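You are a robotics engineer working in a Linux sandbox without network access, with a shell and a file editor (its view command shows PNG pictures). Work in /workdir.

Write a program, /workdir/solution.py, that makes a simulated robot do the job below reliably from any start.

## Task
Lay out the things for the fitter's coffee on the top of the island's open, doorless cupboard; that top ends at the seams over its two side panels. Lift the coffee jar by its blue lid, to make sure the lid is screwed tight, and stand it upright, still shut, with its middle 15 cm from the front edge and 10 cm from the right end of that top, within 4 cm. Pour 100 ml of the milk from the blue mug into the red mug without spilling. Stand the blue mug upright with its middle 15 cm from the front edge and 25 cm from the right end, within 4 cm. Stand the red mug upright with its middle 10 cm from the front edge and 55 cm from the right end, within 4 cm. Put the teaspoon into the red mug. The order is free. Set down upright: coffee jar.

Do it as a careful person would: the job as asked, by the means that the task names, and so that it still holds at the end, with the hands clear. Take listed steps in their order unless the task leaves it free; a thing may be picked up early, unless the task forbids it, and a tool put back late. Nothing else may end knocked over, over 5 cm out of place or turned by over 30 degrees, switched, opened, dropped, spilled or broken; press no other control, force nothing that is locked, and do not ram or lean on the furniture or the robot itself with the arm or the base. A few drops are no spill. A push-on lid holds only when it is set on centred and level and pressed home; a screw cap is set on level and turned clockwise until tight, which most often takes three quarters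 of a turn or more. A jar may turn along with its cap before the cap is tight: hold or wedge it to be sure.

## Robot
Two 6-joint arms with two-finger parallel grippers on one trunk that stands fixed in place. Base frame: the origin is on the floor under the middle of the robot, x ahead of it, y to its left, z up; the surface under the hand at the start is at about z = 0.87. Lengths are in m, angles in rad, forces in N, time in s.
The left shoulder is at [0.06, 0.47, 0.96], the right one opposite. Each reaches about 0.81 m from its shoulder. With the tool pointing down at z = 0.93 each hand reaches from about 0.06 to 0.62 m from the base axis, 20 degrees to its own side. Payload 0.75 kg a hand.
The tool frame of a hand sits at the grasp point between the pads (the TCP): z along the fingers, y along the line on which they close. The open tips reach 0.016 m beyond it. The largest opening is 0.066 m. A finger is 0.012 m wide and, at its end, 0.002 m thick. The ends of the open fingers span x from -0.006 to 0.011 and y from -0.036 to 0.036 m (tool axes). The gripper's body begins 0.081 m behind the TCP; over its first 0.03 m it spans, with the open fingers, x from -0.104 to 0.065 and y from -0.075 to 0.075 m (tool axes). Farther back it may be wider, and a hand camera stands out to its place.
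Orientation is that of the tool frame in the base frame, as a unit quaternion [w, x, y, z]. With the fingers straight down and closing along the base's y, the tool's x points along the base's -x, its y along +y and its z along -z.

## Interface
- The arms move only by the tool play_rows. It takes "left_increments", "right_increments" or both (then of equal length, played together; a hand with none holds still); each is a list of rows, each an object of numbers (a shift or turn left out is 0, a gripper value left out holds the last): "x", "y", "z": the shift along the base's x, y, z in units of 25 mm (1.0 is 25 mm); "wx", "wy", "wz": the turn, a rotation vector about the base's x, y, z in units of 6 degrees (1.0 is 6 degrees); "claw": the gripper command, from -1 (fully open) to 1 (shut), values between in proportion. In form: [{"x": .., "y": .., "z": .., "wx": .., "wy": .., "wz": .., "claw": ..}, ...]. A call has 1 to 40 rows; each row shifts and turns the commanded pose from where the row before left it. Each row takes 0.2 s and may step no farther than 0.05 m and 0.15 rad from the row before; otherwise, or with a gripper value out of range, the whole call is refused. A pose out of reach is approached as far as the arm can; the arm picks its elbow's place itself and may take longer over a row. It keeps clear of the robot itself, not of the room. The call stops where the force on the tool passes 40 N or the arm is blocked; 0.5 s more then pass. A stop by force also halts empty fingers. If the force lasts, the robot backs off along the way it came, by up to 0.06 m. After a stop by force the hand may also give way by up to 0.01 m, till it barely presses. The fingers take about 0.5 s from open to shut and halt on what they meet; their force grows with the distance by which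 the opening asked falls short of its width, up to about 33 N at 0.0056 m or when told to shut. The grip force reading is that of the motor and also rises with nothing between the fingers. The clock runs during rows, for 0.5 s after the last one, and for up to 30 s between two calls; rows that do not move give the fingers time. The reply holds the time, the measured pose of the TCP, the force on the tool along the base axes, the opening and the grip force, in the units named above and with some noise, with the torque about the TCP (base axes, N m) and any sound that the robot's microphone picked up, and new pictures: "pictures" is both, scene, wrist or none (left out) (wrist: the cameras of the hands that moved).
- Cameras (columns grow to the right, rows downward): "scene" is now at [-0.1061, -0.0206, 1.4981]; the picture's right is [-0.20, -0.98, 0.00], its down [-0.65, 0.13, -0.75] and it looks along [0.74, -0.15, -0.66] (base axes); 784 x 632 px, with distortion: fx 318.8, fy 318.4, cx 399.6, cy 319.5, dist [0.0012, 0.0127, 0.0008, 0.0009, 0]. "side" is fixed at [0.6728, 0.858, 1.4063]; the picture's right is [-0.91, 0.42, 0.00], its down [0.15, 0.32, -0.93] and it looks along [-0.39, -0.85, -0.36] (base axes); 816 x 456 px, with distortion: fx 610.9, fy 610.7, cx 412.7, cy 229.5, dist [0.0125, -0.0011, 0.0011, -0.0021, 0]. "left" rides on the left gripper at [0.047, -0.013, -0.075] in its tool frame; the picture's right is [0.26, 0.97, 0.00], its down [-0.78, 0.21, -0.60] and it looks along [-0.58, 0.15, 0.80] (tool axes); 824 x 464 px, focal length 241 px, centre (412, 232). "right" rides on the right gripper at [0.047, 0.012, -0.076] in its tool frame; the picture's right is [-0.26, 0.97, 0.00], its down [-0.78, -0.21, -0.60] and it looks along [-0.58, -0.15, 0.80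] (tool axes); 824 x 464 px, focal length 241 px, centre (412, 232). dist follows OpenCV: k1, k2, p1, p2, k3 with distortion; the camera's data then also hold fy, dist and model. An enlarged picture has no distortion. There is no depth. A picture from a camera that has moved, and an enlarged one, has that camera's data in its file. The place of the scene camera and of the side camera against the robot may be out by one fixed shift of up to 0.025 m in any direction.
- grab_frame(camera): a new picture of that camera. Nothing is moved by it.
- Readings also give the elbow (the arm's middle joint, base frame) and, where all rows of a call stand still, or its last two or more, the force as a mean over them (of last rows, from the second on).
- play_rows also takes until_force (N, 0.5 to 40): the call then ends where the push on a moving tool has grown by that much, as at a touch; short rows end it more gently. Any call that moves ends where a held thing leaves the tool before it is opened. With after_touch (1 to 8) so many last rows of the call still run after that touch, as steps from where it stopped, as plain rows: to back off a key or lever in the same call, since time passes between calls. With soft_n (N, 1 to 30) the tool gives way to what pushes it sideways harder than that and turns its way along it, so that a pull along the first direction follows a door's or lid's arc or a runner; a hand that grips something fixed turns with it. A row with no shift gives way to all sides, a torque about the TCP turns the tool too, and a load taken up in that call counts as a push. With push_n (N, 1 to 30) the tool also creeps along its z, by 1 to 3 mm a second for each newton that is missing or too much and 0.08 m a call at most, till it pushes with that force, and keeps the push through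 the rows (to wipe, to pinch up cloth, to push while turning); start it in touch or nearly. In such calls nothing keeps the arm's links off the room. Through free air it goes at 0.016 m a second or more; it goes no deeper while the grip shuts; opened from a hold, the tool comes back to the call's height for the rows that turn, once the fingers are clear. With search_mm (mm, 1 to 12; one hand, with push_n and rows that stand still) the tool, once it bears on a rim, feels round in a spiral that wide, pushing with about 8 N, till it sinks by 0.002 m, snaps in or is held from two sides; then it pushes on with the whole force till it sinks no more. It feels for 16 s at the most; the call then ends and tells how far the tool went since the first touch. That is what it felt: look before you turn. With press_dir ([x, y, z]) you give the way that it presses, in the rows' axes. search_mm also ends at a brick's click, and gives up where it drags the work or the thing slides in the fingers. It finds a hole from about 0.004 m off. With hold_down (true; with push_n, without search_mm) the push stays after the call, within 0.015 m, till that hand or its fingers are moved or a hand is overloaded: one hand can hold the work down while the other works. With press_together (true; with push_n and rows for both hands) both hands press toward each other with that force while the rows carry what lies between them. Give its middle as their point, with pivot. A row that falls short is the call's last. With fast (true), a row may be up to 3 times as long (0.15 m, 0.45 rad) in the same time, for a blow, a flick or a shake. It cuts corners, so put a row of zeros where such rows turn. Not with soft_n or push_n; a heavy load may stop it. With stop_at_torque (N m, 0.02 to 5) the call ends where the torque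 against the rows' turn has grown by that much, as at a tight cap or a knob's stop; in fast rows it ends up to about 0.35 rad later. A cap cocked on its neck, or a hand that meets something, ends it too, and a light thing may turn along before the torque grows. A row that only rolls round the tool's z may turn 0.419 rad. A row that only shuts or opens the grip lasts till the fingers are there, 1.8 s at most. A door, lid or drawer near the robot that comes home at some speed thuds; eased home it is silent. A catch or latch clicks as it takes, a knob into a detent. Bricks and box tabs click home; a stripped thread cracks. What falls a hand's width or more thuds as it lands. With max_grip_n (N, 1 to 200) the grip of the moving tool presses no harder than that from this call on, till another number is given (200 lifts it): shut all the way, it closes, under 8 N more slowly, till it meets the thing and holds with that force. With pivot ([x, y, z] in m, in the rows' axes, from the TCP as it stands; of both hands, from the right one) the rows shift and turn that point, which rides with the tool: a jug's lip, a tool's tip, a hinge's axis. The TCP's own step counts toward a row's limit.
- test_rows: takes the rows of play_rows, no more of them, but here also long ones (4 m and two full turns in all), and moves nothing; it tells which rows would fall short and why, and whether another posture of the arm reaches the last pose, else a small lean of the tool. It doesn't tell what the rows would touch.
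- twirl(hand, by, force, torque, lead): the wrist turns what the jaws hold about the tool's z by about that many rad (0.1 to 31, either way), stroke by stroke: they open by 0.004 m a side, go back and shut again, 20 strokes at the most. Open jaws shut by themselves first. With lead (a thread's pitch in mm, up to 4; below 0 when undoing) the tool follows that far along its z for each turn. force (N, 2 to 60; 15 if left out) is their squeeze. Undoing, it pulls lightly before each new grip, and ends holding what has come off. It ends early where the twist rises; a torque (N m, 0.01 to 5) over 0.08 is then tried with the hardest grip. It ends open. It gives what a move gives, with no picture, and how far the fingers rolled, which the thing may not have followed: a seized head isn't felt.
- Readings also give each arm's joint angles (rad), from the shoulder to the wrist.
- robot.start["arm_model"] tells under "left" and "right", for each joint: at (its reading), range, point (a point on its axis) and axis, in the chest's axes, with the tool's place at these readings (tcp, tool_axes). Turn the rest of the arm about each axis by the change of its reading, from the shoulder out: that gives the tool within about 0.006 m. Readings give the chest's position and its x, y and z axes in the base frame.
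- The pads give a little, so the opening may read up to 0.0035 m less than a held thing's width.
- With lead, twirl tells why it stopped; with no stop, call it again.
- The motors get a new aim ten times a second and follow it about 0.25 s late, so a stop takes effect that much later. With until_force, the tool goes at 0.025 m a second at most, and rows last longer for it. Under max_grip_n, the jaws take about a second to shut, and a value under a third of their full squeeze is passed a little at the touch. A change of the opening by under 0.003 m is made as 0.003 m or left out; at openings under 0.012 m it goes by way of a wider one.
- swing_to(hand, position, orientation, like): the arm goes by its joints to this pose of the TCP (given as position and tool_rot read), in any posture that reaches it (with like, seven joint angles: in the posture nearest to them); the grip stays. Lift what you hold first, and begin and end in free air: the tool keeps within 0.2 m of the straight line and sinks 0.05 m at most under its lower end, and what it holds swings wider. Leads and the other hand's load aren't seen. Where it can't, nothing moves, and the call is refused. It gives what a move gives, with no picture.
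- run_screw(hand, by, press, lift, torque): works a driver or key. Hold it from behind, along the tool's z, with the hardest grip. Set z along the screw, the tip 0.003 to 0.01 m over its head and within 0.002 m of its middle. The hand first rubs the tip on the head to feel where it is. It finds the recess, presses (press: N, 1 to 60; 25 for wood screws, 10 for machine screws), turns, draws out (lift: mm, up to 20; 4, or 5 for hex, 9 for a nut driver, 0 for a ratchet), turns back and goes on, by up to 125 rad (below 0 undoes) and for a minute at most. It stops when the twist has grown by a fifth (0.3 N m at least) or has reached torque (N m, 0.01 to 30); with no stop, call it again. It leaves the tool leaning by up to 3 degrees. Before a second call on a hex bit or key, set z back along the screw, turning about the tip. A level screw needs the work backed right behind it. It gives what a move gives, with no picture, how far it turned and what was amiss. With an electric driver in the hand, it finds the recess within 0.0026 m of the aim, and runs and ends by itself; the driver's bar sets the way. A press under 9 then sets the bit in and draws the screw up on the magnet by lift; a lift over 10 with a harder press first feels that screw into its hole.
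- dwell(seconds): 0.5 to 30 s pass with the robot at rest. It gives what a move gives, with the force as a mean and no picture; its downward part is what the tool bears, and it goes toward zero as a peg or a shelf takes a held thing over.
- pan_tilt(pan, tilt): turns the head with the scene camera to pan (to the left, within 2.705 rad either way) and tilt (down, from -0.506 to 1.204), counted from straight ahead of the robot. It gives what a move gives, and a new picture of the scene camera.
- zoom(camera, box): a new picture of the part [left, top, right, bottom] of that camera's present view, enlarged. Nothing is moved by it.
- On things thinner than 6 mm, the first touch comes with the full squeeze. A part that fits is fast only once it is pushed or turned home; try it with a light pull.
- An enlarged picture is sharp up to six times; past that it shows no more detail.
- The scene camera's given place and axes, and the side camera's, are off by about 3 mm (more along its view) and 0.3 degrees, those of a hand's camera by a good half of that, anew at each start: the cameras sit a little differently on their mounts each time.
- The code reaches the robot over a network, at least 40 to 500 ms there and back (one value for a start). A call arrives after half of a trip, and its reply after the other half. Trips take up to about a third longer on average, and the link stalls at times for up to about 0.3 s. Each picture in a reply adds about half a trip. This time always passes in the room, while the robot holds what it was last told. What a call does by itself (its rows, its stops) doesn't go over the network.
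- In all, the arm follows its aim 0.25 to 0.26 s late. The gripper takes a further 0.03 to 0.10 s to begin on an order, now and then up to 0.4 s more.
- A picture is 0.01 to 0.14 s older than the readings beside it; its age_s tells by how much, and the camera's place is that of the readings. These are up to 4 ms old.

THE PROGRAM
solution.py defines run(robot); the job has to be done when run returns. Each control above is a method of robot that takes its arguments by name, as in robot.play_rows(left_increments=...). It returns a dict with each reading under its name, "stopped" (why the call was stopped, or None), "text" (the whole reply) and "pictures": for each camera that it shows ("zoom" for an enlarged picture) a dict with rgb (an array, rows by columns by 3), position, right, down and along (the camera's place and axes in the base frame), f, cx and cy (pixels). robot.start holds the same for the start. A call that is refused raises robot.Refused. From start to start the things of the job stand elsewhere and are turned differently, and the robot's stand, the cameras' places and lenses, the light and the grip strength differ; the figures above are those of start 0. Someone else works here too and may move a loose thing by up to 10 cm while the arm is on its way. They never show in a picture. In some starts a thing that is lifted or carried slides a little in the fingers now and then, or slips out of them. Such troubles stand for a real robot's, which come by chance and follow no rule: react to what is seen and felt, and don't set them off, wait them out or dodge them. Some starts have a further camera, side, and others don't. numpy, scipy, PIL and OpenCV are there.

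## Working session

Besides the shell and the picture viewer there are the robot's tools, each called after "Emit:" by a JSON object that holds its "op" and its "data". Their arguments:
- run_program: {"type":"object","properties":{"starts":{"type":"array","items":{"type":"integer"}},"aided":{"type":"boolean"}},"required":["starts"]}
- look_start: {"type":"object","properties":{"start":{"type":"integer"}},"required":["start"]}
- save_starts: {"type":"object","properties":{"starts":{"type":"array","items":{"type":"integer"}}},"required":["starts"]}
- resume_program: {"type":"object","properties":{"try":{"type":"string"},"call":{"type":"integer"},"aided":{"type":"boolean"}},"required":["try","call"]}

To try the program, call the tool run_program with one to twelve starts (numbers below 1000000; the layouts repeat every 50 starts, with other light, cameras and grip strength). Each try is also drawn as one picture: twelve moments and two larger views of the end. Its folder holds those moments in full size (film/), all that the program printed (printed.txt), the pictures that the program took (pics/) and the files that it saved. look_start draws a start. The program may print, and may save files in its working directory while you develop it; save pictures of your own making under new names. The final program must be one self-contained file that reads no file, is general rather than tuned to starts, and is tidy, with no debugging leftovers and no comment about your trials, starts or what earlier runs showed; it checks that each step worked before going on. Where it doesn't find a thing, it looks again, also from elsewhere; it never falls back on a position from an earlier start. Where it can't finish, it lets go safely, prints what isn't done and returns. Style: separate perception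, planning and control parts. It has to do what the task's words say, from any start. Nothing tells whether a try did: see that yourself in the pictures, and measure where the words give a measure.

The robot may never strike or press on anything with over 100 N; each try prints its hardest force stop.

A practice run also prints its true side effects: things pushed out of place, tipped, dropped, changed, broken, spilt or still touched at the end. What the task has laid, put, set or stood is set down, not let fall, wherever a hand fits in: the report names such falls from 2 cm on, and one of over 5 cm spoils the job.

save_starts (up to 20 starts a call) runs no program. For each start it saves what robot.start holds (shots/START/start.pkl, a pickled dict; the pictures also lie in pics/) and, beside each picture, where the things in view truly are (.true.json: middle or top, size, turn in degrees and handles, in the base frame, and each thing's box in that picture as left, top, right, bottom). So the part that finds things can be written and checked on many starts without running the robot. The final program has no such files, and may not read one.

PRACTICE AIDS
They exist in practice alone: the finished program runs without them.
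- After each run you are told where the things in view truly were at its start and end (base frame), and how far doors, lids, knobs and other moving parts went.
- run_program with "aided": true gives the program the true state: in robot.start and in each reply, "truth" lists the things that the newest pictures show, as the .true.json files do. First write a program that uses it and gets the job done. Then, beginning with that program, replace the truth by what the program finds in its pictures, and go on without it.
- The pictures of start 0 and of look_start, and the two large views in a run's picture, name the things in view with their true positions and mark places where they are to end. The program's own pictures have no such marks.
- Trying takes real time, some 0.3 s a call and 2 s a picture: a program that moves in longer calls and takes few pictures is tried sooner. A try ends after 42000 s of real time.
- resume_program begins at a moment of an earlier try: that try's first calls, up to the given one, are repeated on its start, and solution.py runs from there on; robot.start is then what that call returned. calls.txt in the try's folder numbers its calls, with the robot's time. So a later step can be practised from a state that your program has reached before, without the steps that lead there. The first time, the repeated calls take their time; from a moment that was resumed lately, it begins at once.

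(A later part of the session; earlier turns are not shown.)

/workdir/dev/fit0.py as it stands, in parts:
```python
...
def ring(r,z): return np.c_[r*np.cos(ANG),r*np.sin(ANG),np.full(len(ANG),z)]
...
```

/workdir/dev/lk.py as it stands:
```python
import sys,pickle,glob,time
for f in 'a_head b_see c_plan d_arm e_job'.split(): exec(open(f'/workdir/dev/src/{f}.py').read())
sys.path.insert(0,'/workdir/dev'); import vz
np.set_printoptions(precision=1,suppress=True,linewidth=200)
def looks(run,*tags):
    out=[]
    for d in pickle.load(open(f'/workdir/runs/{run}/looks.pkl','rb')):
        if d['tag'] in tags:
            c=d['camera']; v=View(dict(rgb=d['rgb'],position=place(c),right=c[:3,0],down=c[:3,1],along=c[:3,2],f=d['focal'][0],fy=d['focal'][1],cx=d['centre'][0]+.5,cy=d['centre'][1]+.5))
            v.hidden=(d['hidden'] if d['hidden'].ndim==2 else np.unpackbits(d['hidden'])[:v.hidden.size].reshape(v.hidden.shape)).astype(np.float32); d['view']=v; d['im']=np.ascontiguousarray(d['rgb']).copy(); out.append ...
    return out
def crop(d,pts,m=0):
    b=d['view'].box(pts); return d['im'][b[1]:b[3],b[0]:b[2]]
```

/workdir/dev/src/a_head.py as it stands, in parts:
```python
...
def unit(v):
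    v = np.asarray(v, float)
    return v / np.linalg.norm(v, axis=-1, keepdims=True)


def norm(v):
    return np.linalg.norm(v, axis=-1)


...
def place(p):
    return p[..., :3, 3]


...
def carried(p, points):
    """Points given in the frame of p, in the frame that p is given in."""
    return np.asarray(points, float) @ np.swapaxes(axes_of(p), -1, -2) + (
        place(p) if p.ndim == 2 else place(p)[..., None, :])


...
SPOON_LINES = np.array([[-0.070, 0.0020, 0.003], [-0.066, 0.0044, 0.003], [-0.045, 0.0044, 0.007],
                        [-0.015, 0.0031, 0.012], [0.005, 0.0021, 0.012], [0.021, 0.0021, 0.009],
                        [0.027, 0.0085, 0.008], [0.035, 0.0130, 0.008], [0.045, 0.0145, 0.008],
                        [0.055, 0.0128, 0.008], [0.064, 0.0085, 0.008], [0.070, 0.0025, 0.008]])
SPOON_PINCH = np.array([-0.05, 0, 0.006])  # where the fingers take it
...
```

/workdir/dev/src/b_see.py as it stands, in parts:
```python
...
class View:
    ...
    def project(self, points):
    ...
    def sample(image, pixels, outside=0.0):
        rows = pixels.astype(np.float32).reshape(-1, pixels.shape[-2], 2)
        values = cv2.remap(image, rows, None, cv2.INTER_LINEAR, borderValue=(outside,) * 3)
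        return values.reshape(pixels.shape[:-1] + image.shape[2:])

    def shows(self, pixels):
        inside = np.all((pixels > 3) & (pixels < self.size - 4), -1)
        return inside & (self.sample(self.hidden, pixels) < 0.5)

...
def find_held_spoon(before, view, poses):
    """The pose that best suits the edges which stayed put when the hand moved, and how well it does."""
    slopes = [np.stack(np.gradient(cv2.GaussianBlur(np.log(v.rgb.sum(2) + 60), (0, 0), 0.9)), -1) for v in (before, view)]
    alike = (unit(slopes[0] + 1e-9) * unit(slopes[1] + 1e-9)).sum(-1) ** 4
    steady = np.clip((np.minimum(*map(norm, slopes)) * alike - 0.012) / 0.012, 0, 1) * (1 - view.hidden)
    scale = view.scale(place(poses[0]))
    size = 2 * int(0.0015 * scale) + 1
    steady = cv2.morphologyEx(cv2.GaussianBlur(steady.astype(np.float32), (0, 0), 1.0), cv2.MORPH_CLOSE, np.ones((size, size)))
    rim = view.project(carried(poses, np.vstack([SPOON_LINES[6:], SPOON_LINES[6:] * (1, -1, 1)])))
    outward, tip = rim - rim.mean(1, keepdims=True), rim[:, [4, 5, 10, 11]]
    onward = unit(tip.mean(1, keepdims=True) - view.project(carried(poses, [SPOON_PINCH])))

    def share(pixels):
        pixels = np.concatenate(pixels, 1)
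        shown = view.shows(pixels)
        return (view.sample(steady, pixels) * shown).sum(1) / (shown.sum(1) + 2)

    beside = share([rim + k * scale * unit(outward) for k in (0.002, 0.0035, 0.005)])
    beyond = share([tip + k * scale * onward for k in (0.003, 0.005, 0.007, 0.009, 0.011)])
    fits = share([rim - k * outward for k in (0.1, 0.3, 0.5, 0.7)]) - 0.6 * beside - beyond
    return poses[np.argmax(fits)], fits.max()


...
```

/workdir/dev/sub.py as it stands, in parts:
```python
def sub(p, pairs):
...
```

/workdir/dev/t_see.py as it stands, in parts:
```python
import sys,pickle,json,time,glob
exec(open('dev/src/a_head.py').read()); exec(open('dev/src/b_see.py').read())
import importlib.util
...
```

```bash
cd /workdir; sed -n 1,290p dev/src/e_job.py
```

```text
# ======================================================================================
# The job
# ======================================================================================

HEAD_POSES = [(-0.1, 0.88), (-0.35, 0.8), (0.15, 0.95)]
GOOD_FIT = {JAR: 0.55, BLUE: 0.42, RED: 0.38, SPOON: 0.28}
PLACE_TOLERANCE, MILK_TOLERANCE = 0.019, 8.0
TILT_ALLOWANCE = deg(3.0)  # milk stands a little higher than the lip before it runs


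def headed(name, p):
    """A frame in the middle of a thing's upper face that leaves out the turn about its axis."""
    return pose(carried(p, head_of(name)), swing(Z, p[:3, 2]))


def on_table(p):
    return pose(place(p) * (1, 1, 0) + TABLE * Z, about(Z, heading(p)))


class Job:
    def __init__(self, robot):
        self.head = Head(robot)
        self.arms = {side: Arm(robot, side) for side in ("left", "right")}
        self.limbs = [arm.limb for arm in self.arms.values()]
        self.world, self.handles, self.jar_lifted = None, {}, False
        self.dipped, self.spoon_in_red = False, None  # the latter in the red mug's frame
        self.all_milk, self.in_blue, self.in_red = None, None, 0.0
        self.pours, self.gauged = 0, False

    def note(self, name, p):
        self.world.things[name] = p
        if name == RED and self.spoon_in_red is not None:
            self.world.things[STANDING] = p @ self.spoon_in_red

    # ---- Looking from the head -------------------------------------------------------

    def overview(self):
        view = self.head.look(carried(self.world.top, np.vstack(
            [grid((-0.05, TOP_DEPTH + 0.02), (-0.04, TOP_WIDTH + 0.04), z).reshape(-1, 3) for z in (0, 0.12)])))
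        for arm in self.arms.values():
            arm.hide_in(view)
        return view

    def find_the_top(self):
        """Find the top, and the scene camera's true height from the things that stand on it."""
        feet = grid(np.arange(0.15, 0.68, 0.007), np.arange(-0.55, 0.42, 0.007), TABLE).reshape(-1, 3)
        for pan, tilt in HEAD_POSES:
            self.head.aim(pan, tilt)
            view = self.head.look(grid((0.17, 0.66), (-0.58, 0.42), TABLE))
            fits = {n: best_fit(view, KINDS[n], search_round(view, KINDS[n], feet), 0.002, 0.03) for n in GOALS}
            errors = [place(p)[2] - TABLE for n, (p, fit) in fits.items() if fit > GOOD_FIT[n]]
            error = np.median(errors) if errors else 0.0
            self.head.too_high += error
            view.camera = shifted(view.camera, -error * Z)
            top = find_top(view)
            if top is not None:
                self.world = World(top)
                return
        raise Trouble("the cupboard's top was not found")

    def spot(self, view, name, exact=True):
        """Where this picture shows the thing standing or lying on the top, or None."""
        world, old = self.world, self.world.things.get(name)
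        if name == SPOON:
            p, fit = find_spoon(view, world, old, 0.008) if old is not None else (None, 0)
            if fit < GOOD_FIT[SPOON] + 0.05:
                p, fit = find_spoon(view, world)
                hidden = [view.shows(view.project(carried(q, SPOON_LINES * (1, 0, 1)))).mean() < 0.9
                          for q in (p, p if old is None else old)]
                fit = 0 if hidden[0] else fit - 0.15 * hidden[1]
        else:
            feet = carried(world.top, grid(np.arange(0, TOP_DEPTH + 0.02, 0.006),
                                           np.arange(-0.05, TOP_WIDTH + 0.06, 0.006)).reshape(-1, 3))
            p, fit = best_fit(view, KINDS[name], search_round(view, KINDS[name], feet),
                              *((0.002, 0.001) if exact else (0.05, 0.02)))
        others = world.without(name, SPOON, STANDING).things.values()
        if fit < GOOD_FIT[name] or any(norm(place(p) - place(other)) < 0.04 for other in others):
            return None
        p = on_table(p)
        if name in MUGS:
            votes = handle_votes(view, name, p)
            if old is not None and norm(place(old) - place(p)) < 0.02:
                votes += 2 * np.cos(deg(np.arange(0, 360, 5.0)) - heading(old))
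            self.handles[name], p = votes, with_handle(p, votes)
        return p

    def loose_things(self):
        taken = [arm.hand.name for arm in self.arms.values() if arm.hand.holding]
        taken += [SPOON] * (self.spoon_in_red is not None)
        return [name for name in (JAR, BLUE, RED, SPOON) if name not in taken]

    def views(self):
        """The usual view; then, for what that doesn't show, with the head turned and from the hands."""
        yield self.overview(), True
        for pan, tilt in HEAD_POSES[1:] + HEAD_POSES[:1]:
            self.head.aim(pan, tilt)
            yield self.overview(), True
        for arm, across in ((self.arms["left"], 0.50), (self.arms["right"], 0.18)):
            middle = carried(self.world.top, (TOP_DEPTH / 2, across, 0))
            self.travel(arm, arm.limb.overlooking(middle, 0, 0.27))
            view = arm.look(middle + grid((-0.15, 0.15), (-0.22, 0.22)))
            self.rest(arm)
            yield view, False

    def survey(self):
        """With the arms at rest, find everything anew."""
        missing = self.loose_things()
        try:
            for view, exact in self.views():
                for name in list(missing):
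                    p = self.spot(view, name, exact)
                    if p is not None:
                        self.note(name, p)
                        missing.remove(name)
                if not missing:
                    break
        except Halt as halt:
            print(f"While looking round: {halt}.")
            self.make_safe()
        self.world = self.world.without(*missing)

    def glance(self):
        """While an arm is at work, note what can be seen, and tell whether anything has been moved."""
        view, moved = self.overview(), False
        for name in self.loose_things():
            p, old = self.spot(view, name), self.world.things.get(name)
            if p is None or old is None or lookalike_at(view, name, p, self.world):
                continue
            if 0.012 < norm(place(p) - place(old)) < 0.13:
                self.note(name, p)
                moved = True
        return moved

    def locate_load(self, arm, view=None):
        """See where the held thing truly is, and so the hand; tell whether it could be seen."""
        name, expected = arm.hand.name, arm.load
        if name == SPOON:
            return False
        view = view or self.head.look(around(name, expected, 0.04))
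        seen, fit = fit_round(view, KINDS[name], expected, 0.06, 0.01)
        if fit < GOOD_FIT[name] + 0.05 or norm(place(seen) - place(expected)) > 0.03:
            return False
        arm.correct(expected, seen)
        return True

    # ---- Looking from the hand -------------------------------------------------------

    def sight(self, arm, name, within):
        """Find a thing with the hand's camera, and learn from it where the hand truly is."""
        known, kind = self.world.things[name], KINDS[name]
        view = arm.look(around(name, known, within + 0.005))
        if name == SPOON:
            seen, fit = find_spoon(view, self.world, known, within)
        else:
            seen, fit = best_fit(view, kind, search_near(view, kind, known, within), 0.06, 0.02)
        # Full fingers leave only a narrow gap to look through.
        if fit < GOOD_FIT[name] * (0.6 if arm.hand.holding else 1) or tilt_of(seen) > deg(12):
            raise Trouble(f"the {name} is not where it was seen")
        shift = carried(seen, head_of(name)) - carried(known, head_of(name))
        if abs(shift[2]) > 0.022 or norm(shift) > 0.02 and arm.limb.sighted and not arm.hand.holding:
            arm.limb.sighted = False
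            raise Trouble(f"the {name} may have been moved")
        if name == SPOON:
            self.note(name, pose(place(known), axes_of(seen)))
            if seen[:3, 0] @ known[:3, 0] < 0:
                raise Trouble("the spoon lies the other way round")
        elif name in MUGS and not arm.hand.holding:
            self.note(name, with_handle(known, self.handles[name] + handle_votes(view, name, seen)))
        arm.correct(headed(name, seen), headed(name, known))
        if not arm.hand.holding:
            arm.limb.sighted = True
            for limb in self.limbs:
                if limb is arm.limb or not limb.sighted:
                    limb.offset = limb.usual_offset = arm.limb.offset
        return view, seen

    def check_hold(self, arm):
        """Make sure that the thing is still in the fingers, and see how it sits there now."""
        name = arm.hand.name
        if not arm.grips():
            raise Slip(f"the {name} is not in the fingers")
        if name != SPOON:
            seen, fit = fit_held(arm.look(around(name, arm.load, 0.02)), KINDS[name], arm.load)
            if fit < 0.8 * GOOD_FIT[name]:
                raise Slip(f"the {name} doesn't sit in the fingers as it should")
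            arm.hand = replace(arm.hand, grip=np.linalg.inv(seen) @ arm.tool)

    def look_into(self, name):
        """Close views into a standing mug, from the head and from the nearer hand, each with the mug's pose."""
        known = self.world.things[name]
        view = self.head.look(around(name, known, 0.02))
        from_head = view, fit_round(view, KINDS[name], known, 0.003, 0.003)[0]
        arm = min(self.arms.values(), key=lambda a: a.limb.distance(place(known)))
        self.travel(arm, arm.limb.overlooking(place(known), 0.07, 0.21))
        from_hand = self.sight(arm, name, 0.035)
        self.rest(arm)
        return from_head, from_hand

    # ---- Handling --------------------------------------------------------------------

    def travel(self, arm, target, opening=None):
        path = self.world and plan_travel(arm.hand, arm.tool, target, self.world, TIGHT)
        if path is None:
            path = travel_path(arm.limb, arm.tool, target, 0.1 * (place(arm.tool)[2] < TABLE + 0.22), 0)
        arm.follow(path[1:], opening)

    def rest(self, arm):
        arm.hand = Hand(arm.limb)
        if norm(place(arm.read) - place(arm.limb.rest)) > 0.02:
            self.travel(arm, arm.limb.as_true(arm.limb.rest), 0.066)
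        arm.limb.offset = arm.limb.usual_offset

    def reach_for(self, arm, plan):
        """Hover over the thing and make sure that the plan still holds."""
        name = plan.hand.name
        arm.follow(plan.approach[1:])
        if self.glance():
            raise Trouble("something was moved")
        self.sight(arm, name, 0.035)
        tool = self.world.things[name] @ plan.hand.grip
        if not np.isfinite(stop_cost(plan.hand, tool[None], self.world, TIGHT)[0]):
            raise Trouble(f"the {name} has to be taken in another way")

    def straddle_lid(self, arm, tool):
        """The lid is nearly as wide as the jaws open: they go down beside it and advance by sight."""
        back = unit(tool[:3, 0] * (1, 1, 0))
        arm.move(shifted(backed_off(JAR, tool), 0.024 * back), within=0.002)
        self.sight(arm, JAR, 0.012)
        for short in (0.024, 0.015, 0.008, 0):
            arm.move(shifted(tool, short * back), 0.005, within=(0.003, 0.0008, 0.004))
            self.sight(arm, JAR, 0.012)
        if norm(place(arm.tool) - place(tool)) > 0.008:
            raise Trouble("the lid is not between the fingers")

    def lower_fingers(self, arm, name, grip):
        """Bring the fingers down over a mug's wall, or to the top on both sides of the spoon."""
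        arm.move(backed_off(name, self.world.things[name] @ grip), within=0.002, opening=OPENING[name])
        self.sight(arm, name, 0.012)
        tool = self.world.things[name] @ grip
        if name == SPOON:
            arm.move(shifted(tool, 0.024 * Z), 0.006, within=0.002)
            arm.move(shifted(tool, 0.012 * Z), 0.004)
            arm.touch_down(place(arm.tool)[2] - place(tool)[2])
        else:
            arm.move(tool, 0.007, within=0.002)

    def grasp(self, arm, hand):
        name = hand.name
        arm.hand = replace(hand, holding=False)
        if name == JAR:
            self.straddle_lid(arm, self.world.things[name] @ hand.grip)
        else:
            self.lower_fingers(arm, name, hand.grip)
        arm.set_fingers(0)
        if not arm.grips() or name == SPOON and arm.width < 0.005:
            raise Trouble(f"the fingers missed the {name} or have it askew")
        arm.hand, self.world = hand, self.world.without(name)
        arm.move(shifted(arm.tool, LIFT * Z), 0.005)
        self.check_hold(arm)

    def carry(self, arm, errand_in):
        """Take the held thing to where the errand is done, and give the plan that was followed."""
        for _ in range(4):
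            plan = plan_errand([(0, arm.hand, arm.tool)], errand_in(self.world), self.world, TIGHT)
            if plan is None:
                break
            try:
                arm.follow(plan.carry[1:])
            except Halt as halt:  # a stretched arm's friction can read as a push
                print(f"While carrying the {arm.hand.name}: {halt}.")
                arm.move(shifted(arm.tool, max(TABLE + LIFT - place(arm.load)[2], 0) * Z), 0.005)
                plan = None
            self.check_hold(arm)
            if not self.glance() and plan:
                return plan
        raise Trouble(f"there is no clear way for the {arm.hand.name}")

    def set_down(self, arm, end, hold_known=True):
        """Lower the held thing; the last of the way is felt out, and all of it if the hold is in doubt."""
        self.locate_load(arm)
        end = pose(place(end), about(Z, heading(arm.load)))
        try:
            arm.move(shifted(end, (0.009 if hold_known else LIFT) * Z) @ arm.hand.grip, 0.006)
            arm.touch_down((place(arm.load)[2] - TABLE) * hold_known)
        except Halt as halt:
            print(f"While setting down the {arm.hand.name}: {halt}.")
            arm.touch_down(0)
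        self.note(arm.hand.name, end)
        self.let_go(arm)
```

```bash
cd /workdir; sed -n 291,540p dev/src/e_job.py; cat dev/t_held3.py dev/t_held2.py
```

```text
    def let_go(self, arm):
        name = arm.hand.name
        arm.hand = replace(arm.hand, holding=False)
        arm.relax()
        arm.set_fingers(OPENING[name])
        arm.move(backed_off(name, arm.tool, 0.008), 0.007)
        self.rest(arm)

    def lift_jar(self, arm):
        """Raise the jar well clear of the top, hanging by its lid."""
        low = arm.tool
        arm.move(shifted(low, 0.05 * Z))
        self.check_hold(arm)
        self.jar_lifted = True
        arm.move(low)

    # ---- Milk and spoon --------------------------------------------------------------

    def milk_in(self, name):
        """The milk in a standing mug, or None where its line isn't plain."""
        from_head, from_hand = self.look_into(name)
        found = (milk_level_from_afar(*from_head), milk_level_from_above(*from_hand))
        levels = [level for level, plainness in found if plainness > 0.35]
        if not levels:
            return None
        return mug_holds(np.mean(levels) if np.ptp(levels) < 0.003 else levels[-1])

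    def gauge(self):
        """Measure the milk. What was poured shows in the tilt reached and in the levels of both mugs."""
        blue = self.milk_in(BLUE)
        if not self.pours:
            self.all_milk, self.in_blue = blue, blue or 1.7 * MILK
        else:
            gone = self.all_milk and blue and self.all_milk - blue
            estimates = [amount for amount in (self.milk_in(RED), gone) if amount is not None]
            self.in_red = np.median(estimates + [self.in_red] * bool(self.all_milk or not estimates))
            self.all_milk = self.all_milk or self.in_blue + self.in_red
            self.in_blue = self.all_milk - self.in_red
        self.gauged = True

    def line_up(self, arm, errand, direction):
        """Bring the blue mug's lip over the red one, with both in one picture."""
        for _ in range(4):
            known = self.world.things[RED]
            view = self.head.look(np.vstack([around(RED, known, 0.03), around(BLUE, arm.load, 0.03)]))
            if not self.locate_load(arm, view):
                raise Trouble("the blue mug can't be seen over the red one")
            view.hide(carried(arm.load, skin(KINDS[BLUE])))
            red, fit = fit_round(view, KINDS[RED], known, 0.003, 0.002)
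            if fit < 0.7 * GOOD_FIT[RED] or norm(place(red) - place(known)) > 0.012:
                raise Trouble("the red mug is not where it was seen")
            self.note(RED, pose(place(red), axes_of(known)))
            target = pour_poses(arm.hand, self.world.things[RED], direction, errand.ready_tilt)
            if norm(place(target) - place(arm.tool)) < 0.004 and norm(turn_between(arm.tool, target)) < deg(2):
                return
            arm.move(target, 0.006, within=0.002)
        raise Trouble("the blue mug didn't come to rest over the red one")

    def pour(self, arm, errand, direction):
        """Tip the mug till it can hold only what is to stay in it."""
        self.line_up(arm, errand, direction)
        amount = min(MILK - self.in_red, self.in_blue - 3)
        last = min(brim_tilt(self.in_blue - amount) + TILT_ALLOWANCE + deg(self.pours), deg(90))
        count = int((last - errand.ready_tilt) / deg(2)) + 1
        down = np.r_[np.linspace(errand.ready_tilt, last, count + 1)[1:], [last] * 8]
        up = np.r_[np.arange(last - deg(5), deg(35), -deg(5)), [deg(35)] * 4]
        self.in_blue, self.in_red = self.in_blue - amount, self.in_red + amount
        self.pours, self.gauged = self.pours + 1, False
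        try:
            arm.follow(pour_poses(arm.hand, self.world.things[RED], direction, down))
        finally:
            arm.follow(pour_poses(arm.hand, self.world.things[RED], direction, up[up < tilt_of(arm.load)]))

    def after_pouring(self, world):
        """The blue mug goes where the right arm can take it, and out of the spoon's way."""
        dip = SPOON in world.things and plan_take(self.limbs, SPOON, Dip(), world)
        return put_anywhere(BLUE, world, place(world.things[RED]), self.arms["right"].limb,
                            keep_clear=room_needed(dip, world) if dip else None)

    def check_spoon(self, arm, target):
        """Move to the target, and see from the pictures before and after how the spoon hangs in the fingers."""
        def look():
            return arm.look(carried(swung_spoons(arm.load), grid((0.02, 0.08), (-0.02, 0.02), 0.008).reshape(-1, 3)))

        before = look()
        arm.move(target, within=0.002)
        seen, fit = find_held_spoon(before, look(), swung_spoons(arm.load))
        if fit < 0.4:
            raise Trouble("the spoon's bowl can't be seen under the fingers")
        swung = norm(turn_between(arm.load, seen))
        arm.hand = replace(arm.hand, grip=np.linalg.inv(seen) @ arm.tool)
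        if swung > deg(12):
            raise Slip("the spoon has swung in the fingers and has to be taken anew")

    def dip(self, arm, end):
        self.dipped = True
        self.sight(arm, RED, 0.035)
        arm.move(Dip.looking_pose(arm.hand, end, self.world), within=0.002)
        self.sight(arm, RED, 0.012)
        self.check_spoon(arm, Dip.finish(arm.hand, end, self.world)[0])
        path = Dip.finish(arm.hand, (end[0], tilt_of(arm.load)), self.world)
        arm.move(path[0], within=0.002)
        arm.follow(path[1:])
        self.check_hold(arm)
        self.let_go(arm)
        if not self.sees_spoon_in_red():
            raise Trouble("the spoon can't be seen in the red mug")

    def sees_spoon_in_red(self):
        votes = np.max([standing_spoon_votes(*look) for look in self.look_into(RED)], 0)
        if votes.max() > 0.6:
            red = self.world.things[RED]
            self.spoon_in_red = np.linalg.inv(red) @ with_handle(red, votes)
            self.world = self.world.without(SPOON)
            self.note(RED, red)
        return self.spoon_in_red is not None

    # ---- The order of work -----------------------------------------------------------

    def attempt(self, name, errand_in, fixed=()):
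        """Do an errand with a thing, or a move that clears the way for it."""
        if any(needed not in self.world.things for needed in (name, *fixed)):
            raise Trouble("a thing can't be found")
        plan = plan_step(self.limbs, name, errand_in, self.world, fixed)
        if plan is None:
            raise Trouble(f"no way was found to handle the {name}")
        try:
            self.carry_out(plan)
        except Trouble as trouble:
            if not isinstance(trouble, Slip):
                plan.hand.limb.failures.append((plan.hand.name, plan.hand.grip))
            raise

    def carry_out(self, plan):
        arm, name, errand = self.arms[plan.hand.limb.side], plan.hand.name, plan.errand

        def require_firm_hold(slide):
            if place(arm.hand.grip)[2] > place(plan.hand.grip)[2] + slide:
                raise Slip(f"the {name} has slid in the fingers and has to be taken anew")

        self.reach_for(arm, plan)
        self.grasp(arm, plan.hand)
        if isinstance(errand, Pour):
            require_firm_hold(0.008)
            direction = self.carry(arm, lambda world: errand).end
            require_firm_hold(0.020)
            self.pour(arm, errand, direction)
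            self.set_down(arm, self.carry(arm, self.after_pouring).end)
        elif isinstance(errand, Dip):
            self.dip(arm, self.carry(arm, lambda world: errand).end)
        else:
            end = self.carry(arm, lambda world: errand).end
            if name == JAR and not self.jar_lifted and norm(place(end) - self.world.goal(JAR)) < PLACE_TOLERANCE:
                require_firm_hold(0.007)
                self.lift_jar(arm)
            self.set_down(arm, end)

    def recover(self, arm):
        """After trouble: set down what is still held, and bring the arm to rest."""
        name = arm.hand.name
        if arm.hand.holding and arm.grips():
            self.glance()
            here = put_among(name, on_table(arm.load)[None], np.zeros(1), self.world)
            plan = None
            for errand in (here, put_anywhere(name, self.world, place(arm.load), arm.limb)):
                plan = plan or plan_errand([(0, arm.hand, arm.tool)], errand, self.world, TIGHT)
            if plan:
                arm.follow(plan.carry[1:])
            self.set_down(arm, plan.end if plan else on_table(arm.load), hold_known=False)
        elif name:
            self.let_go(arm)
        else:
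            self.rest(arm)

    def make_safe(self):
        """Free both arms, and tell whether that worked."""
        for arm in self.arms.values():
            for _ in range(3):
                try:
                    self.recover(arm)
                    break
                except Trouble as trouble:
                    print(f"While freeing the {arm.side} arm: {trouble}.")
        return not any(arm.hand.name for arm in self.arms.values())

    def stands(self, name):
        return name in self.world.things and self.world.miss(name) < PLACE_TOLERANCE

    def stand(self, name):
        self.attempt(name, functools.partial(put_at_goal, name))

    def pour_milk(self):
        if any(name not in self.world.things for name in MUGS) or self.spoon_in_red is not None:
            raise Trouble("the mugs are not ready")
        if not self.gauged:
            self.gauge()
        else:
            self.attempt(BLUE, lambda world: Pour(max(brim_tilt(self.in_blue) - deg(14), deg(30))), (RED,))

    def put_spoon_in(self):
        may_be_in = RED in self.world.things and (self.dipped or SPOON not in self.world.things)
        if not (may_be_in and self.sees_spoon_in_red()):
            self.attempt(SPOON, lambda world: Dip(), (RED,))

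    def steps(self):
        """Each step's words, whether it is done, and how to work on it."""
        return [("lifting the jar and standing it in its place",
                 lambda: self.jar_lifted and self.stands(JAR), lambda: self.stand(JAR)),
                ("standing the red mug in its place", lambda: self.stands(RED), lambda: self.stand(RED)),
                ("pouring the milk", lambda: self.gauged and self.in_red > MILK - MILK_TOLERANCE, self.pour_milk),
                ("putting the spoon into the red mug", lambda: self.spoon_in_red is not None, self.put_spoon_in),
                ("standing the blue mug in its place", lambda: self.stands(BLUE), lambda: self.stand(BLUE))]

    def work(self):
        self.make_safe()
        self.find_the_top()
        self.survey()
        for _, (words, done, work_on) in itertools.product(range(3), self.steps()):
            troubles = 0
            for _ in range(14):
                if done() or troubles == 4:
                    break
                try:
                    work_on()
                except Trouble as trouble:
                    print(f"While {words}: {trouble}.")
                    troubles += not isinstance(trouble, Slip)
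                    if not self.make_safe():
                        raise Trouble("an arm can't be freed") from trouble
                self.survey()


def run(robot):
    job = Job(robot)
    try:
        job.work()
    except Trouble as trouble:
        print(f"Giving up: {trouble}.")
        job.make_safe()
    undone = [words for words, done, _ in job.steps() if job.world is None or not done()]
    print("Not done: " + "; ".join(undone) + "." if undone else "The coffee things are laid out.")
exec(open('/workdir/dev/lk.py').read())
ims=[]
for run in sys.argv[1:]:
  L0,L1=looks(run,'held0'),looks(run,'held')
  for a,b in list(zip(L0,L1))[:2]:
    va,vb=a['view'],b['view']; p,fit=find_held_spoon(va,vb,swung_spoons(b['e'])); r=np.degrees(turn_between(b['e'],p))@axes_of(b['e']); print(run,f'{fit:.2f}',r,vb.focal)
    sl=[np.stack(np.gradient(cv2.GaussianBlur(np.log(v.rgb.sum(2)+60),(0,0),0.9)),-1) for v in (va,vb)]
    e=np.minimum(*map(norm,sl))*(unit(sl[0]+1e-9)*unit(sl[1]+1e-9)).sum(-1)**4*(1-vb.hidden)
    e=np.repeat(np.clip(e/0.04*255,0,255).astype(np.uint8)[...,None],3,2)
    for q,col in((p,(0,255,0)),(b['e'],(255,0,0))):
      for x,half,h in SPOON_LINES[5:]:
        for s in(-1,1): cv2.circle(e,tuple(int(a) for a in vb.project(carried(q,np.array([x,s*half,h])))),3,col,-1)
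    c=int(vb.project(carried(b['e'],np.array([0.045,0,0.008])))[0]); ims+=[np.pad(i,((0,0),(200,200),(0,0)))[:,c+200-90:c+200+90] for i in (a['im'],b['im'],e)]
vz.grid(ims,9,'/tmp/a.png')
__name__='x'; exec(open('/workdir/dev/t_held.py').read())
ims=[]
for run,(a,b) in pickle.load(open('dev/dips.pkl','rb')):
    va,vb=mk(a),mk(b)
    k=va.focal[0]/vb.focal[0]; M=np.array([[k,0,va.centre[0]-k*vb.centre[0]],[0,k,va.centre[1]-k*vb.centre[1]]])
    va.rgb=cv2.warpAffine(va.rgb,M,(824,464),flags=cv2.WARP_INVERSE_MAP|cv2.INTER_LINEAR)
    t=time.time(); p,fit=find_held_spoon(va,vb,swung_spoons(b['load'])); t=time.time()-t
    r=np.degrees(turn_between(b['load'],p))@axes_of(b['load'])
    im=b['rgb'].copy()
    for x,half,h in SPOON_LINES[4:]:
        for s in(-1,1): cv2.circle(im,tuple(int(a) for a in vb.project(carried(p,np.array([x,s*half,h])))),3,(0,255,0),-1)
    c=vb.project(carried(p,np.array([0.045,0,0.008]))); z=vb.focal[0]/400; im=cv2.resize(im,None,fx=1/z,fy=1/z,interpolation=cv2.INTER_AREA); c=(c/z).astype(int)
    im=np.pad(im,((300,300),(300,300),(0,0)))[c[1]+300-80:c[1]+300+70,c[0]+300-70:c[0]+300+70]
    im=cv2.resize(im,None,fx=1.8,fy=1.8); cv2.putText(im,run[1:].replace('start','')+f" {fit:.2f} r{r[1]:.0f} {r[2]:.0f} {t:.1f}s",(2,14),0,0.5,(255,255,0)); ims.append(im); print(run,round(fit,2),r[1:])
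vz.grid(ims,6,'/tmp/a.png')
```

```bash
cd /workdir; cat dev/lk.py; ls runs | tail -20; time python3 dev/t_held3.py 026_start1 026_start9 026_start3 026_start4 026_start14
```

```text
import sys,pickle,glob,time
for f in 'a_head b_see c_plan d_arm e_job'.split(): exec(open(f'/workdir/dev/src/{f}.py').read())
sys.path.insert(0,'/workdir/dev'); import vz
np.set_printoptions(precision=1,suppress=True,linewidth=200)
def looks(run,*tags):
    out=[]
    for d in pickle.load(open(f'/workdir/runs/{run}/looks.pkl','rb')):
        if d['tag'] in tags:
            c=d['camera']; v=View(dict(rgb=d['rgb'],position=place(c),right=c[:3,0],down=c[:3,1],along=c[:3,2],f=d['focal'][0],fy=d['focal'][1],cx=d['centre'][0]+.5,cy=d['centre'][1]+.5))
            v.hidden=(d['hidden'] if d['hidden'].ndim==2 else np.unpackbits(d['hidden'])[:v.hidden.size].reshape(v.hidden.shape)).astype(np.float32); d['view']=v; d['im']=np.ascontiguousarray(d['rgb']).copy(); out.append(d)
    return out
def crop(d,pts,m=0):
    b=d['view'].box(pts); return d['im'][b[1]:b[3],b[0]:b[2]]
022_start0
022_start10
022_start14
022_start17
022_start2
022_start9
023_start2
024_start2
025_start11
025_start13
025_start14
025_start17
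025_start2
025_start9
026_start1
026_start11
026_start14
026_start3
026_start4
026_start9
026_start1 0.51 [ 0. -4. -0.] [613.6 613.6]
026_start1 0.57 [-0.6 33.5  1.9] [613.6 613.6]
026_start9 0.58 [ 0.  30.5 -0. ] [744.5 744.5]
026_start9 0.65 [-0.3 18.5  2. ] [744.5 744.5]
026_start3 0.84 [ 0. -1. -0.] [749.5 749.5]
026_start4 0.70 [-0.   0.5  2. ] [603.7 603.7]
026_start14 0.69 [-0.1  6.5  2. ] [729.9 729.9]
real	0m2.531s
user	0m1.775s
sys	0m0.246s
```

View /tmp/a.png

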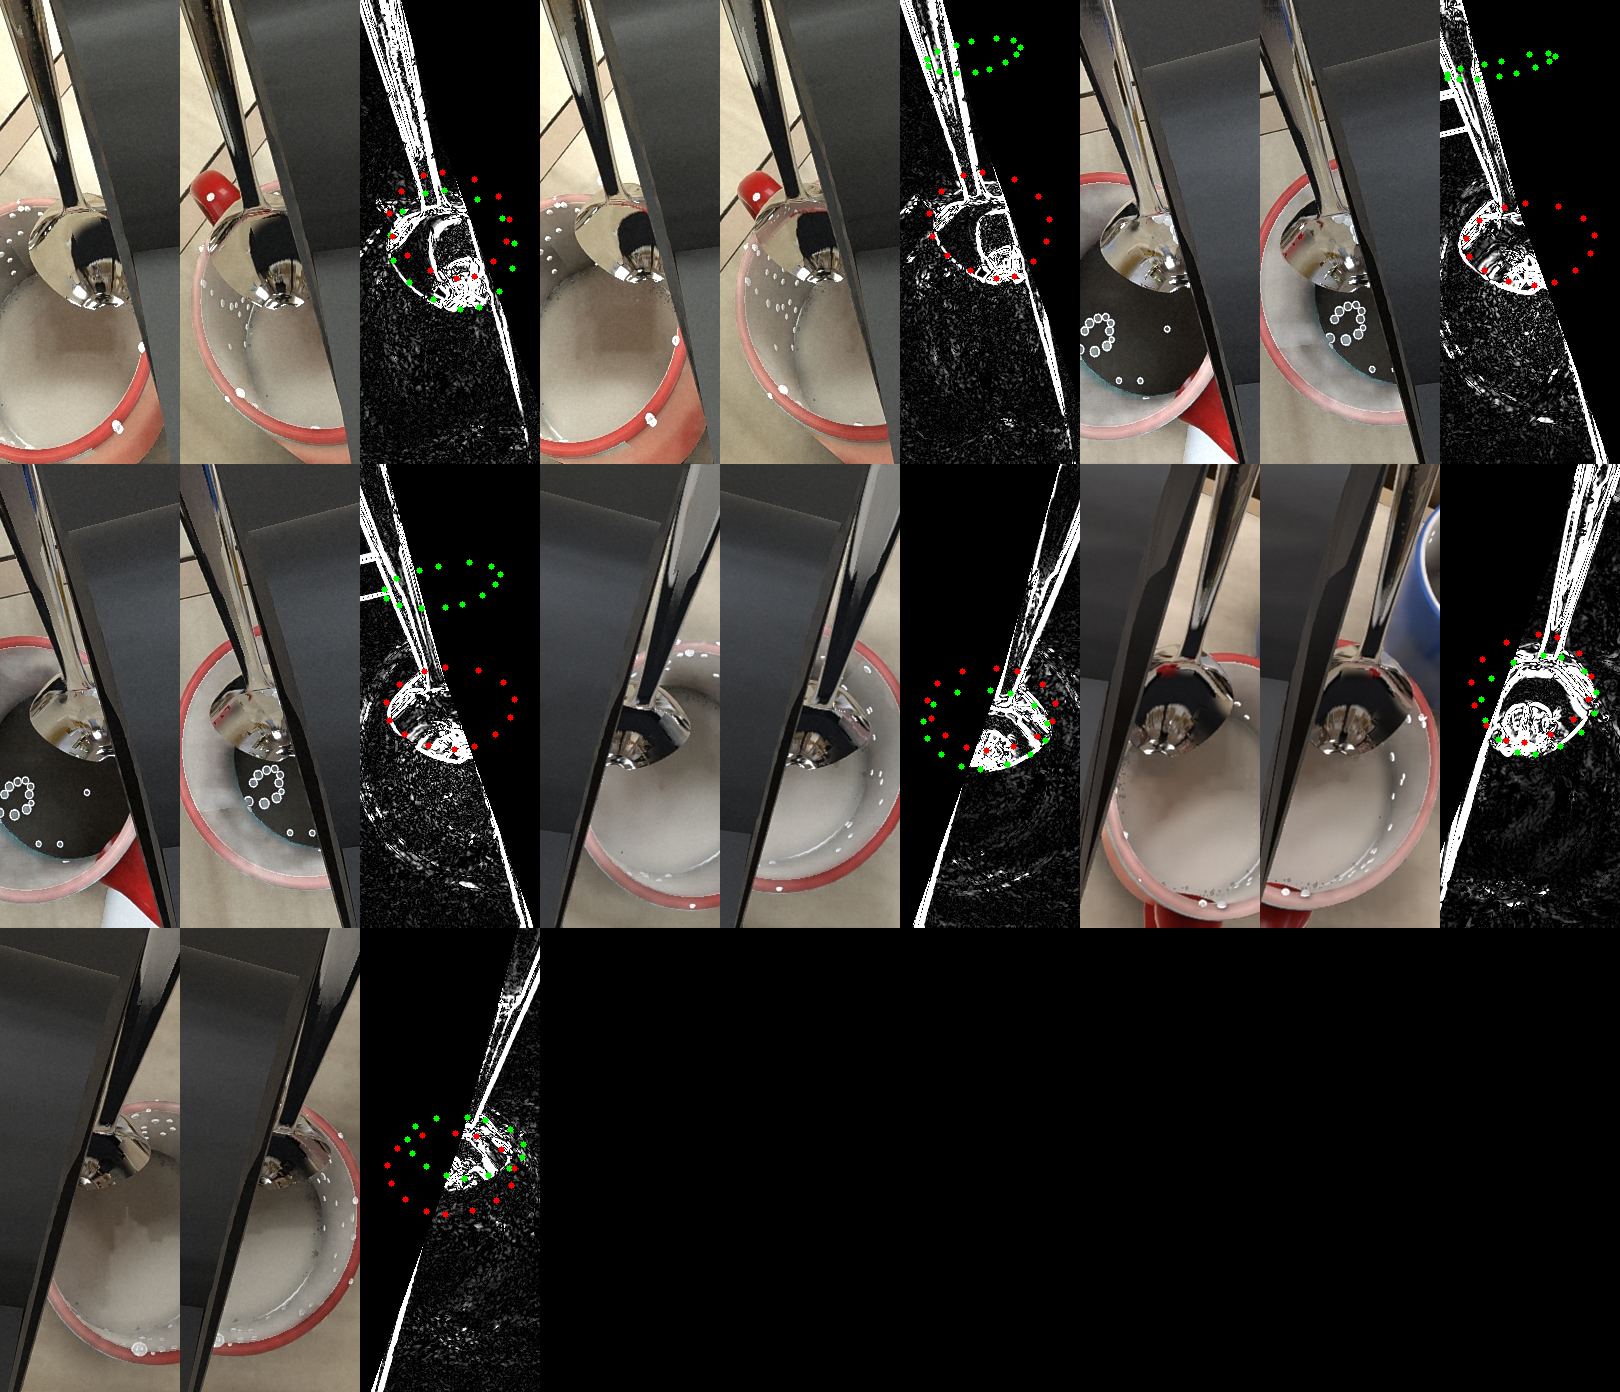

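```bash
cd /workdir; cp -r dev/src dev/src_bak_1150; cat > /tmp/e.py <<'EOF'
exec(open('/workdir/dev/sub.py').read())
sub('b_see.py',[(("    steady = np.clip((np.minimum(*map(norm, slopes))","    return poses[np.argmax(fits)], fits.max()"),
'''    steady = np.clip((np.minimum(*map(norm, slopes)) * alike - 0.012) / 0.012, 0, 1).astype(np.float32)
    scale = view.scale(place(poses[0]))
    patch = np.ones((2 * int(0.0015 * scale) + 1,) * 2)
    view.hidden = cv2.dilate(view.hidden, patch)
    steady = cv2.morphologyEx(cv2.GaussianBlur(steady * (1 - view.hidden), (0, 0), 1.0), cv2.MORPH_CLOSE, patch)
    rim = view.project(carried(poses, np.vstack([SPOON_LINES[6:], SPOON_LINES[6:] * (1, -1, 1)])))
    outward, tip = rim - rim.mean(1, keepdims=True), [4, 5, 10, 11]

    def share(pixels):
        pixels = np.concatenate(pixels, 1)
        shown = view.shows(pixels)
        return (view.sample(steady, pixels) * shown).sum(1) / (shown.sum(1) + 2)

    inside = [rim - k * outward for k in (0.1, 0.3, 0.5, 0.7)]
    beside = share([rim + k * scale * unit(outward) for k in (0.002, 0.0035, 0.005)])
    # The handle is steady too; the bowl is that beyond which there is nothing more.
    reach = norm(rim[:, tip].mean(1) - view.project(carried(poses, SPOON_PINCH[None]))[:, 0])
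    beyond = (share([ring[:, tip] for ring in inside]) * (reach > reach[:, None] + 0.012 * scale)).max(1)
    fits = share(inside) - 0.6 * beside - beyond
    return poses[np.argmax(fits)], fits.max()''')])
EOF
cat dev/sub.py; python3 /tmp/e.py; grep -n "def find_held_spoon" -A 30 dev/src/b_see.py | tail -8; python3 dev/t_held3.py 026_start1 026_start9 026_start3 026_start4 026_start14; python3 dev/t_held2.py
```

```text
def sub(p, pairs):
    p='/workdir/dev/src/'+p; s=open(p).read()
    for a,b in pairs:
        if isinstance(a,tuple):
            i=s.index(a[0]); j=s.index(a[1],i); s=s[:i]+b+s[j:]
        else:
            assert s.count(a)==1,(p,a,s.count(a)); s=s.replace(a,b)
    open(p,'w').write(s)
501-    return poses[np.argmax(fits)], fits.max()    return poses[np.argmax(fits)], fits.max()
502-
503-
504-def standing_spoon_votes(view, p):
505-    """For every 5 degrees of heading, how plainly a straight handle leans that way on the red mug's rim."""
506-    outward = circle(1, 0, deg(np.arange(0, 360, 2.5)) - heading(p))[:, None]
507-    slopes = deg([58, 62, 66, 71])[:, None]
508-    up = (np.cos(slopes) * outward + np.sin(slopes) * Z)[:, :, None]Traceback (most recent call last):
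  File "/workdir/dev/t_held3.py", line 1, in <module>
    exec(open('/workdir/dev/lk.py').read())
    ~~~~^^^^^^^^^^^^^^^^^^^^^^^^^^^^^^^^^^^
  File "<string>", line 2, in <module>
  File "<string>", line 501
    return poses[np.argmax(fits)], fits.max()    return poses[np.argmax(fits)], fits.max()
                                                 ^^^^^^
SyntaxError: invalid syntax
Traceback (most recent call last):
  File "/workdir/dev/t_held2.py", line 1, in <module>
    __name__='x'; exec(open('/workdir/dev/t_held.py').read())
                  ~~~~^^^^^^^^^^^^^^^^^^^^^^^^^^^^^^^^^^^^^^^
  File "<string>", line 1, in <module>
  File "<string>", line 2, in <module>
  File "<string>", line 501
    return poses[np.argmax(fits)], fits.max()    return poses[np.argmax(fits)], fits.max()
                                                 ^^^^^^
SyntaxError: invalid syntax
```

```bash
cd /workdir; sed -i '501s/.*/    return poses[np.argmax(fits)], fits.max()/' dev/src/b_see.py; python3 dev/t_held3.py 026_start1 026_start9 026_start3 026_start4 026_start14; cp /tmp/a.png /tmp/b.png; python3 dev/t_held2.py
```

```text
026_start1 0.44 [ 0. -4. -0.] [613.6 613.6]
026_start1 0.37 [ 0. -1. -0.] [613.6 613.6]
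026_start9 0.36 [-0. -1. -2.] [744.5 744.5]
026_start9 0.41 [ 0.  -2.5  0. ] [744.5 744.5]
026_start3 0.67 [ 0. -1. -0.] [749.5 749.5]
026_start4 0.63 [ 0.  -2.5  0. ] [603.7 603.7]
026_start14 0.56 [0.  3.5 0. ] [729.9 729.9]
021_start10 0.66 [-1.  0.]
021_start11 0.35 [ 2. -0.]
021_start12 0.38 [-2.5 -0. ]
021_start13 0.06 [ 2. -2.]
021_start14 0.65 [8. 2.]
021_start15 0.43 [-2.5 -2. ]
021_start2 0.6 [-1.  2.]
021_start9 0.48 [ 2. -0.]
022_start0 0.48 [-1. -0.]
022_start10 0.63 [-1.  0.]
022_start14 0.35 [8. 0.]
022_start17 0.57 [-1. -0.]
022_start9 0.45 [5. 0.]
025_start11 0.64 [ 2. -0.]
025_start13 0.4 [0.5 0. ]
025_start17 0.47 [-1.  0.]
025_start2 0.42 [-1.  2.]
025_start9 0.34 [21.5  2. ]
```

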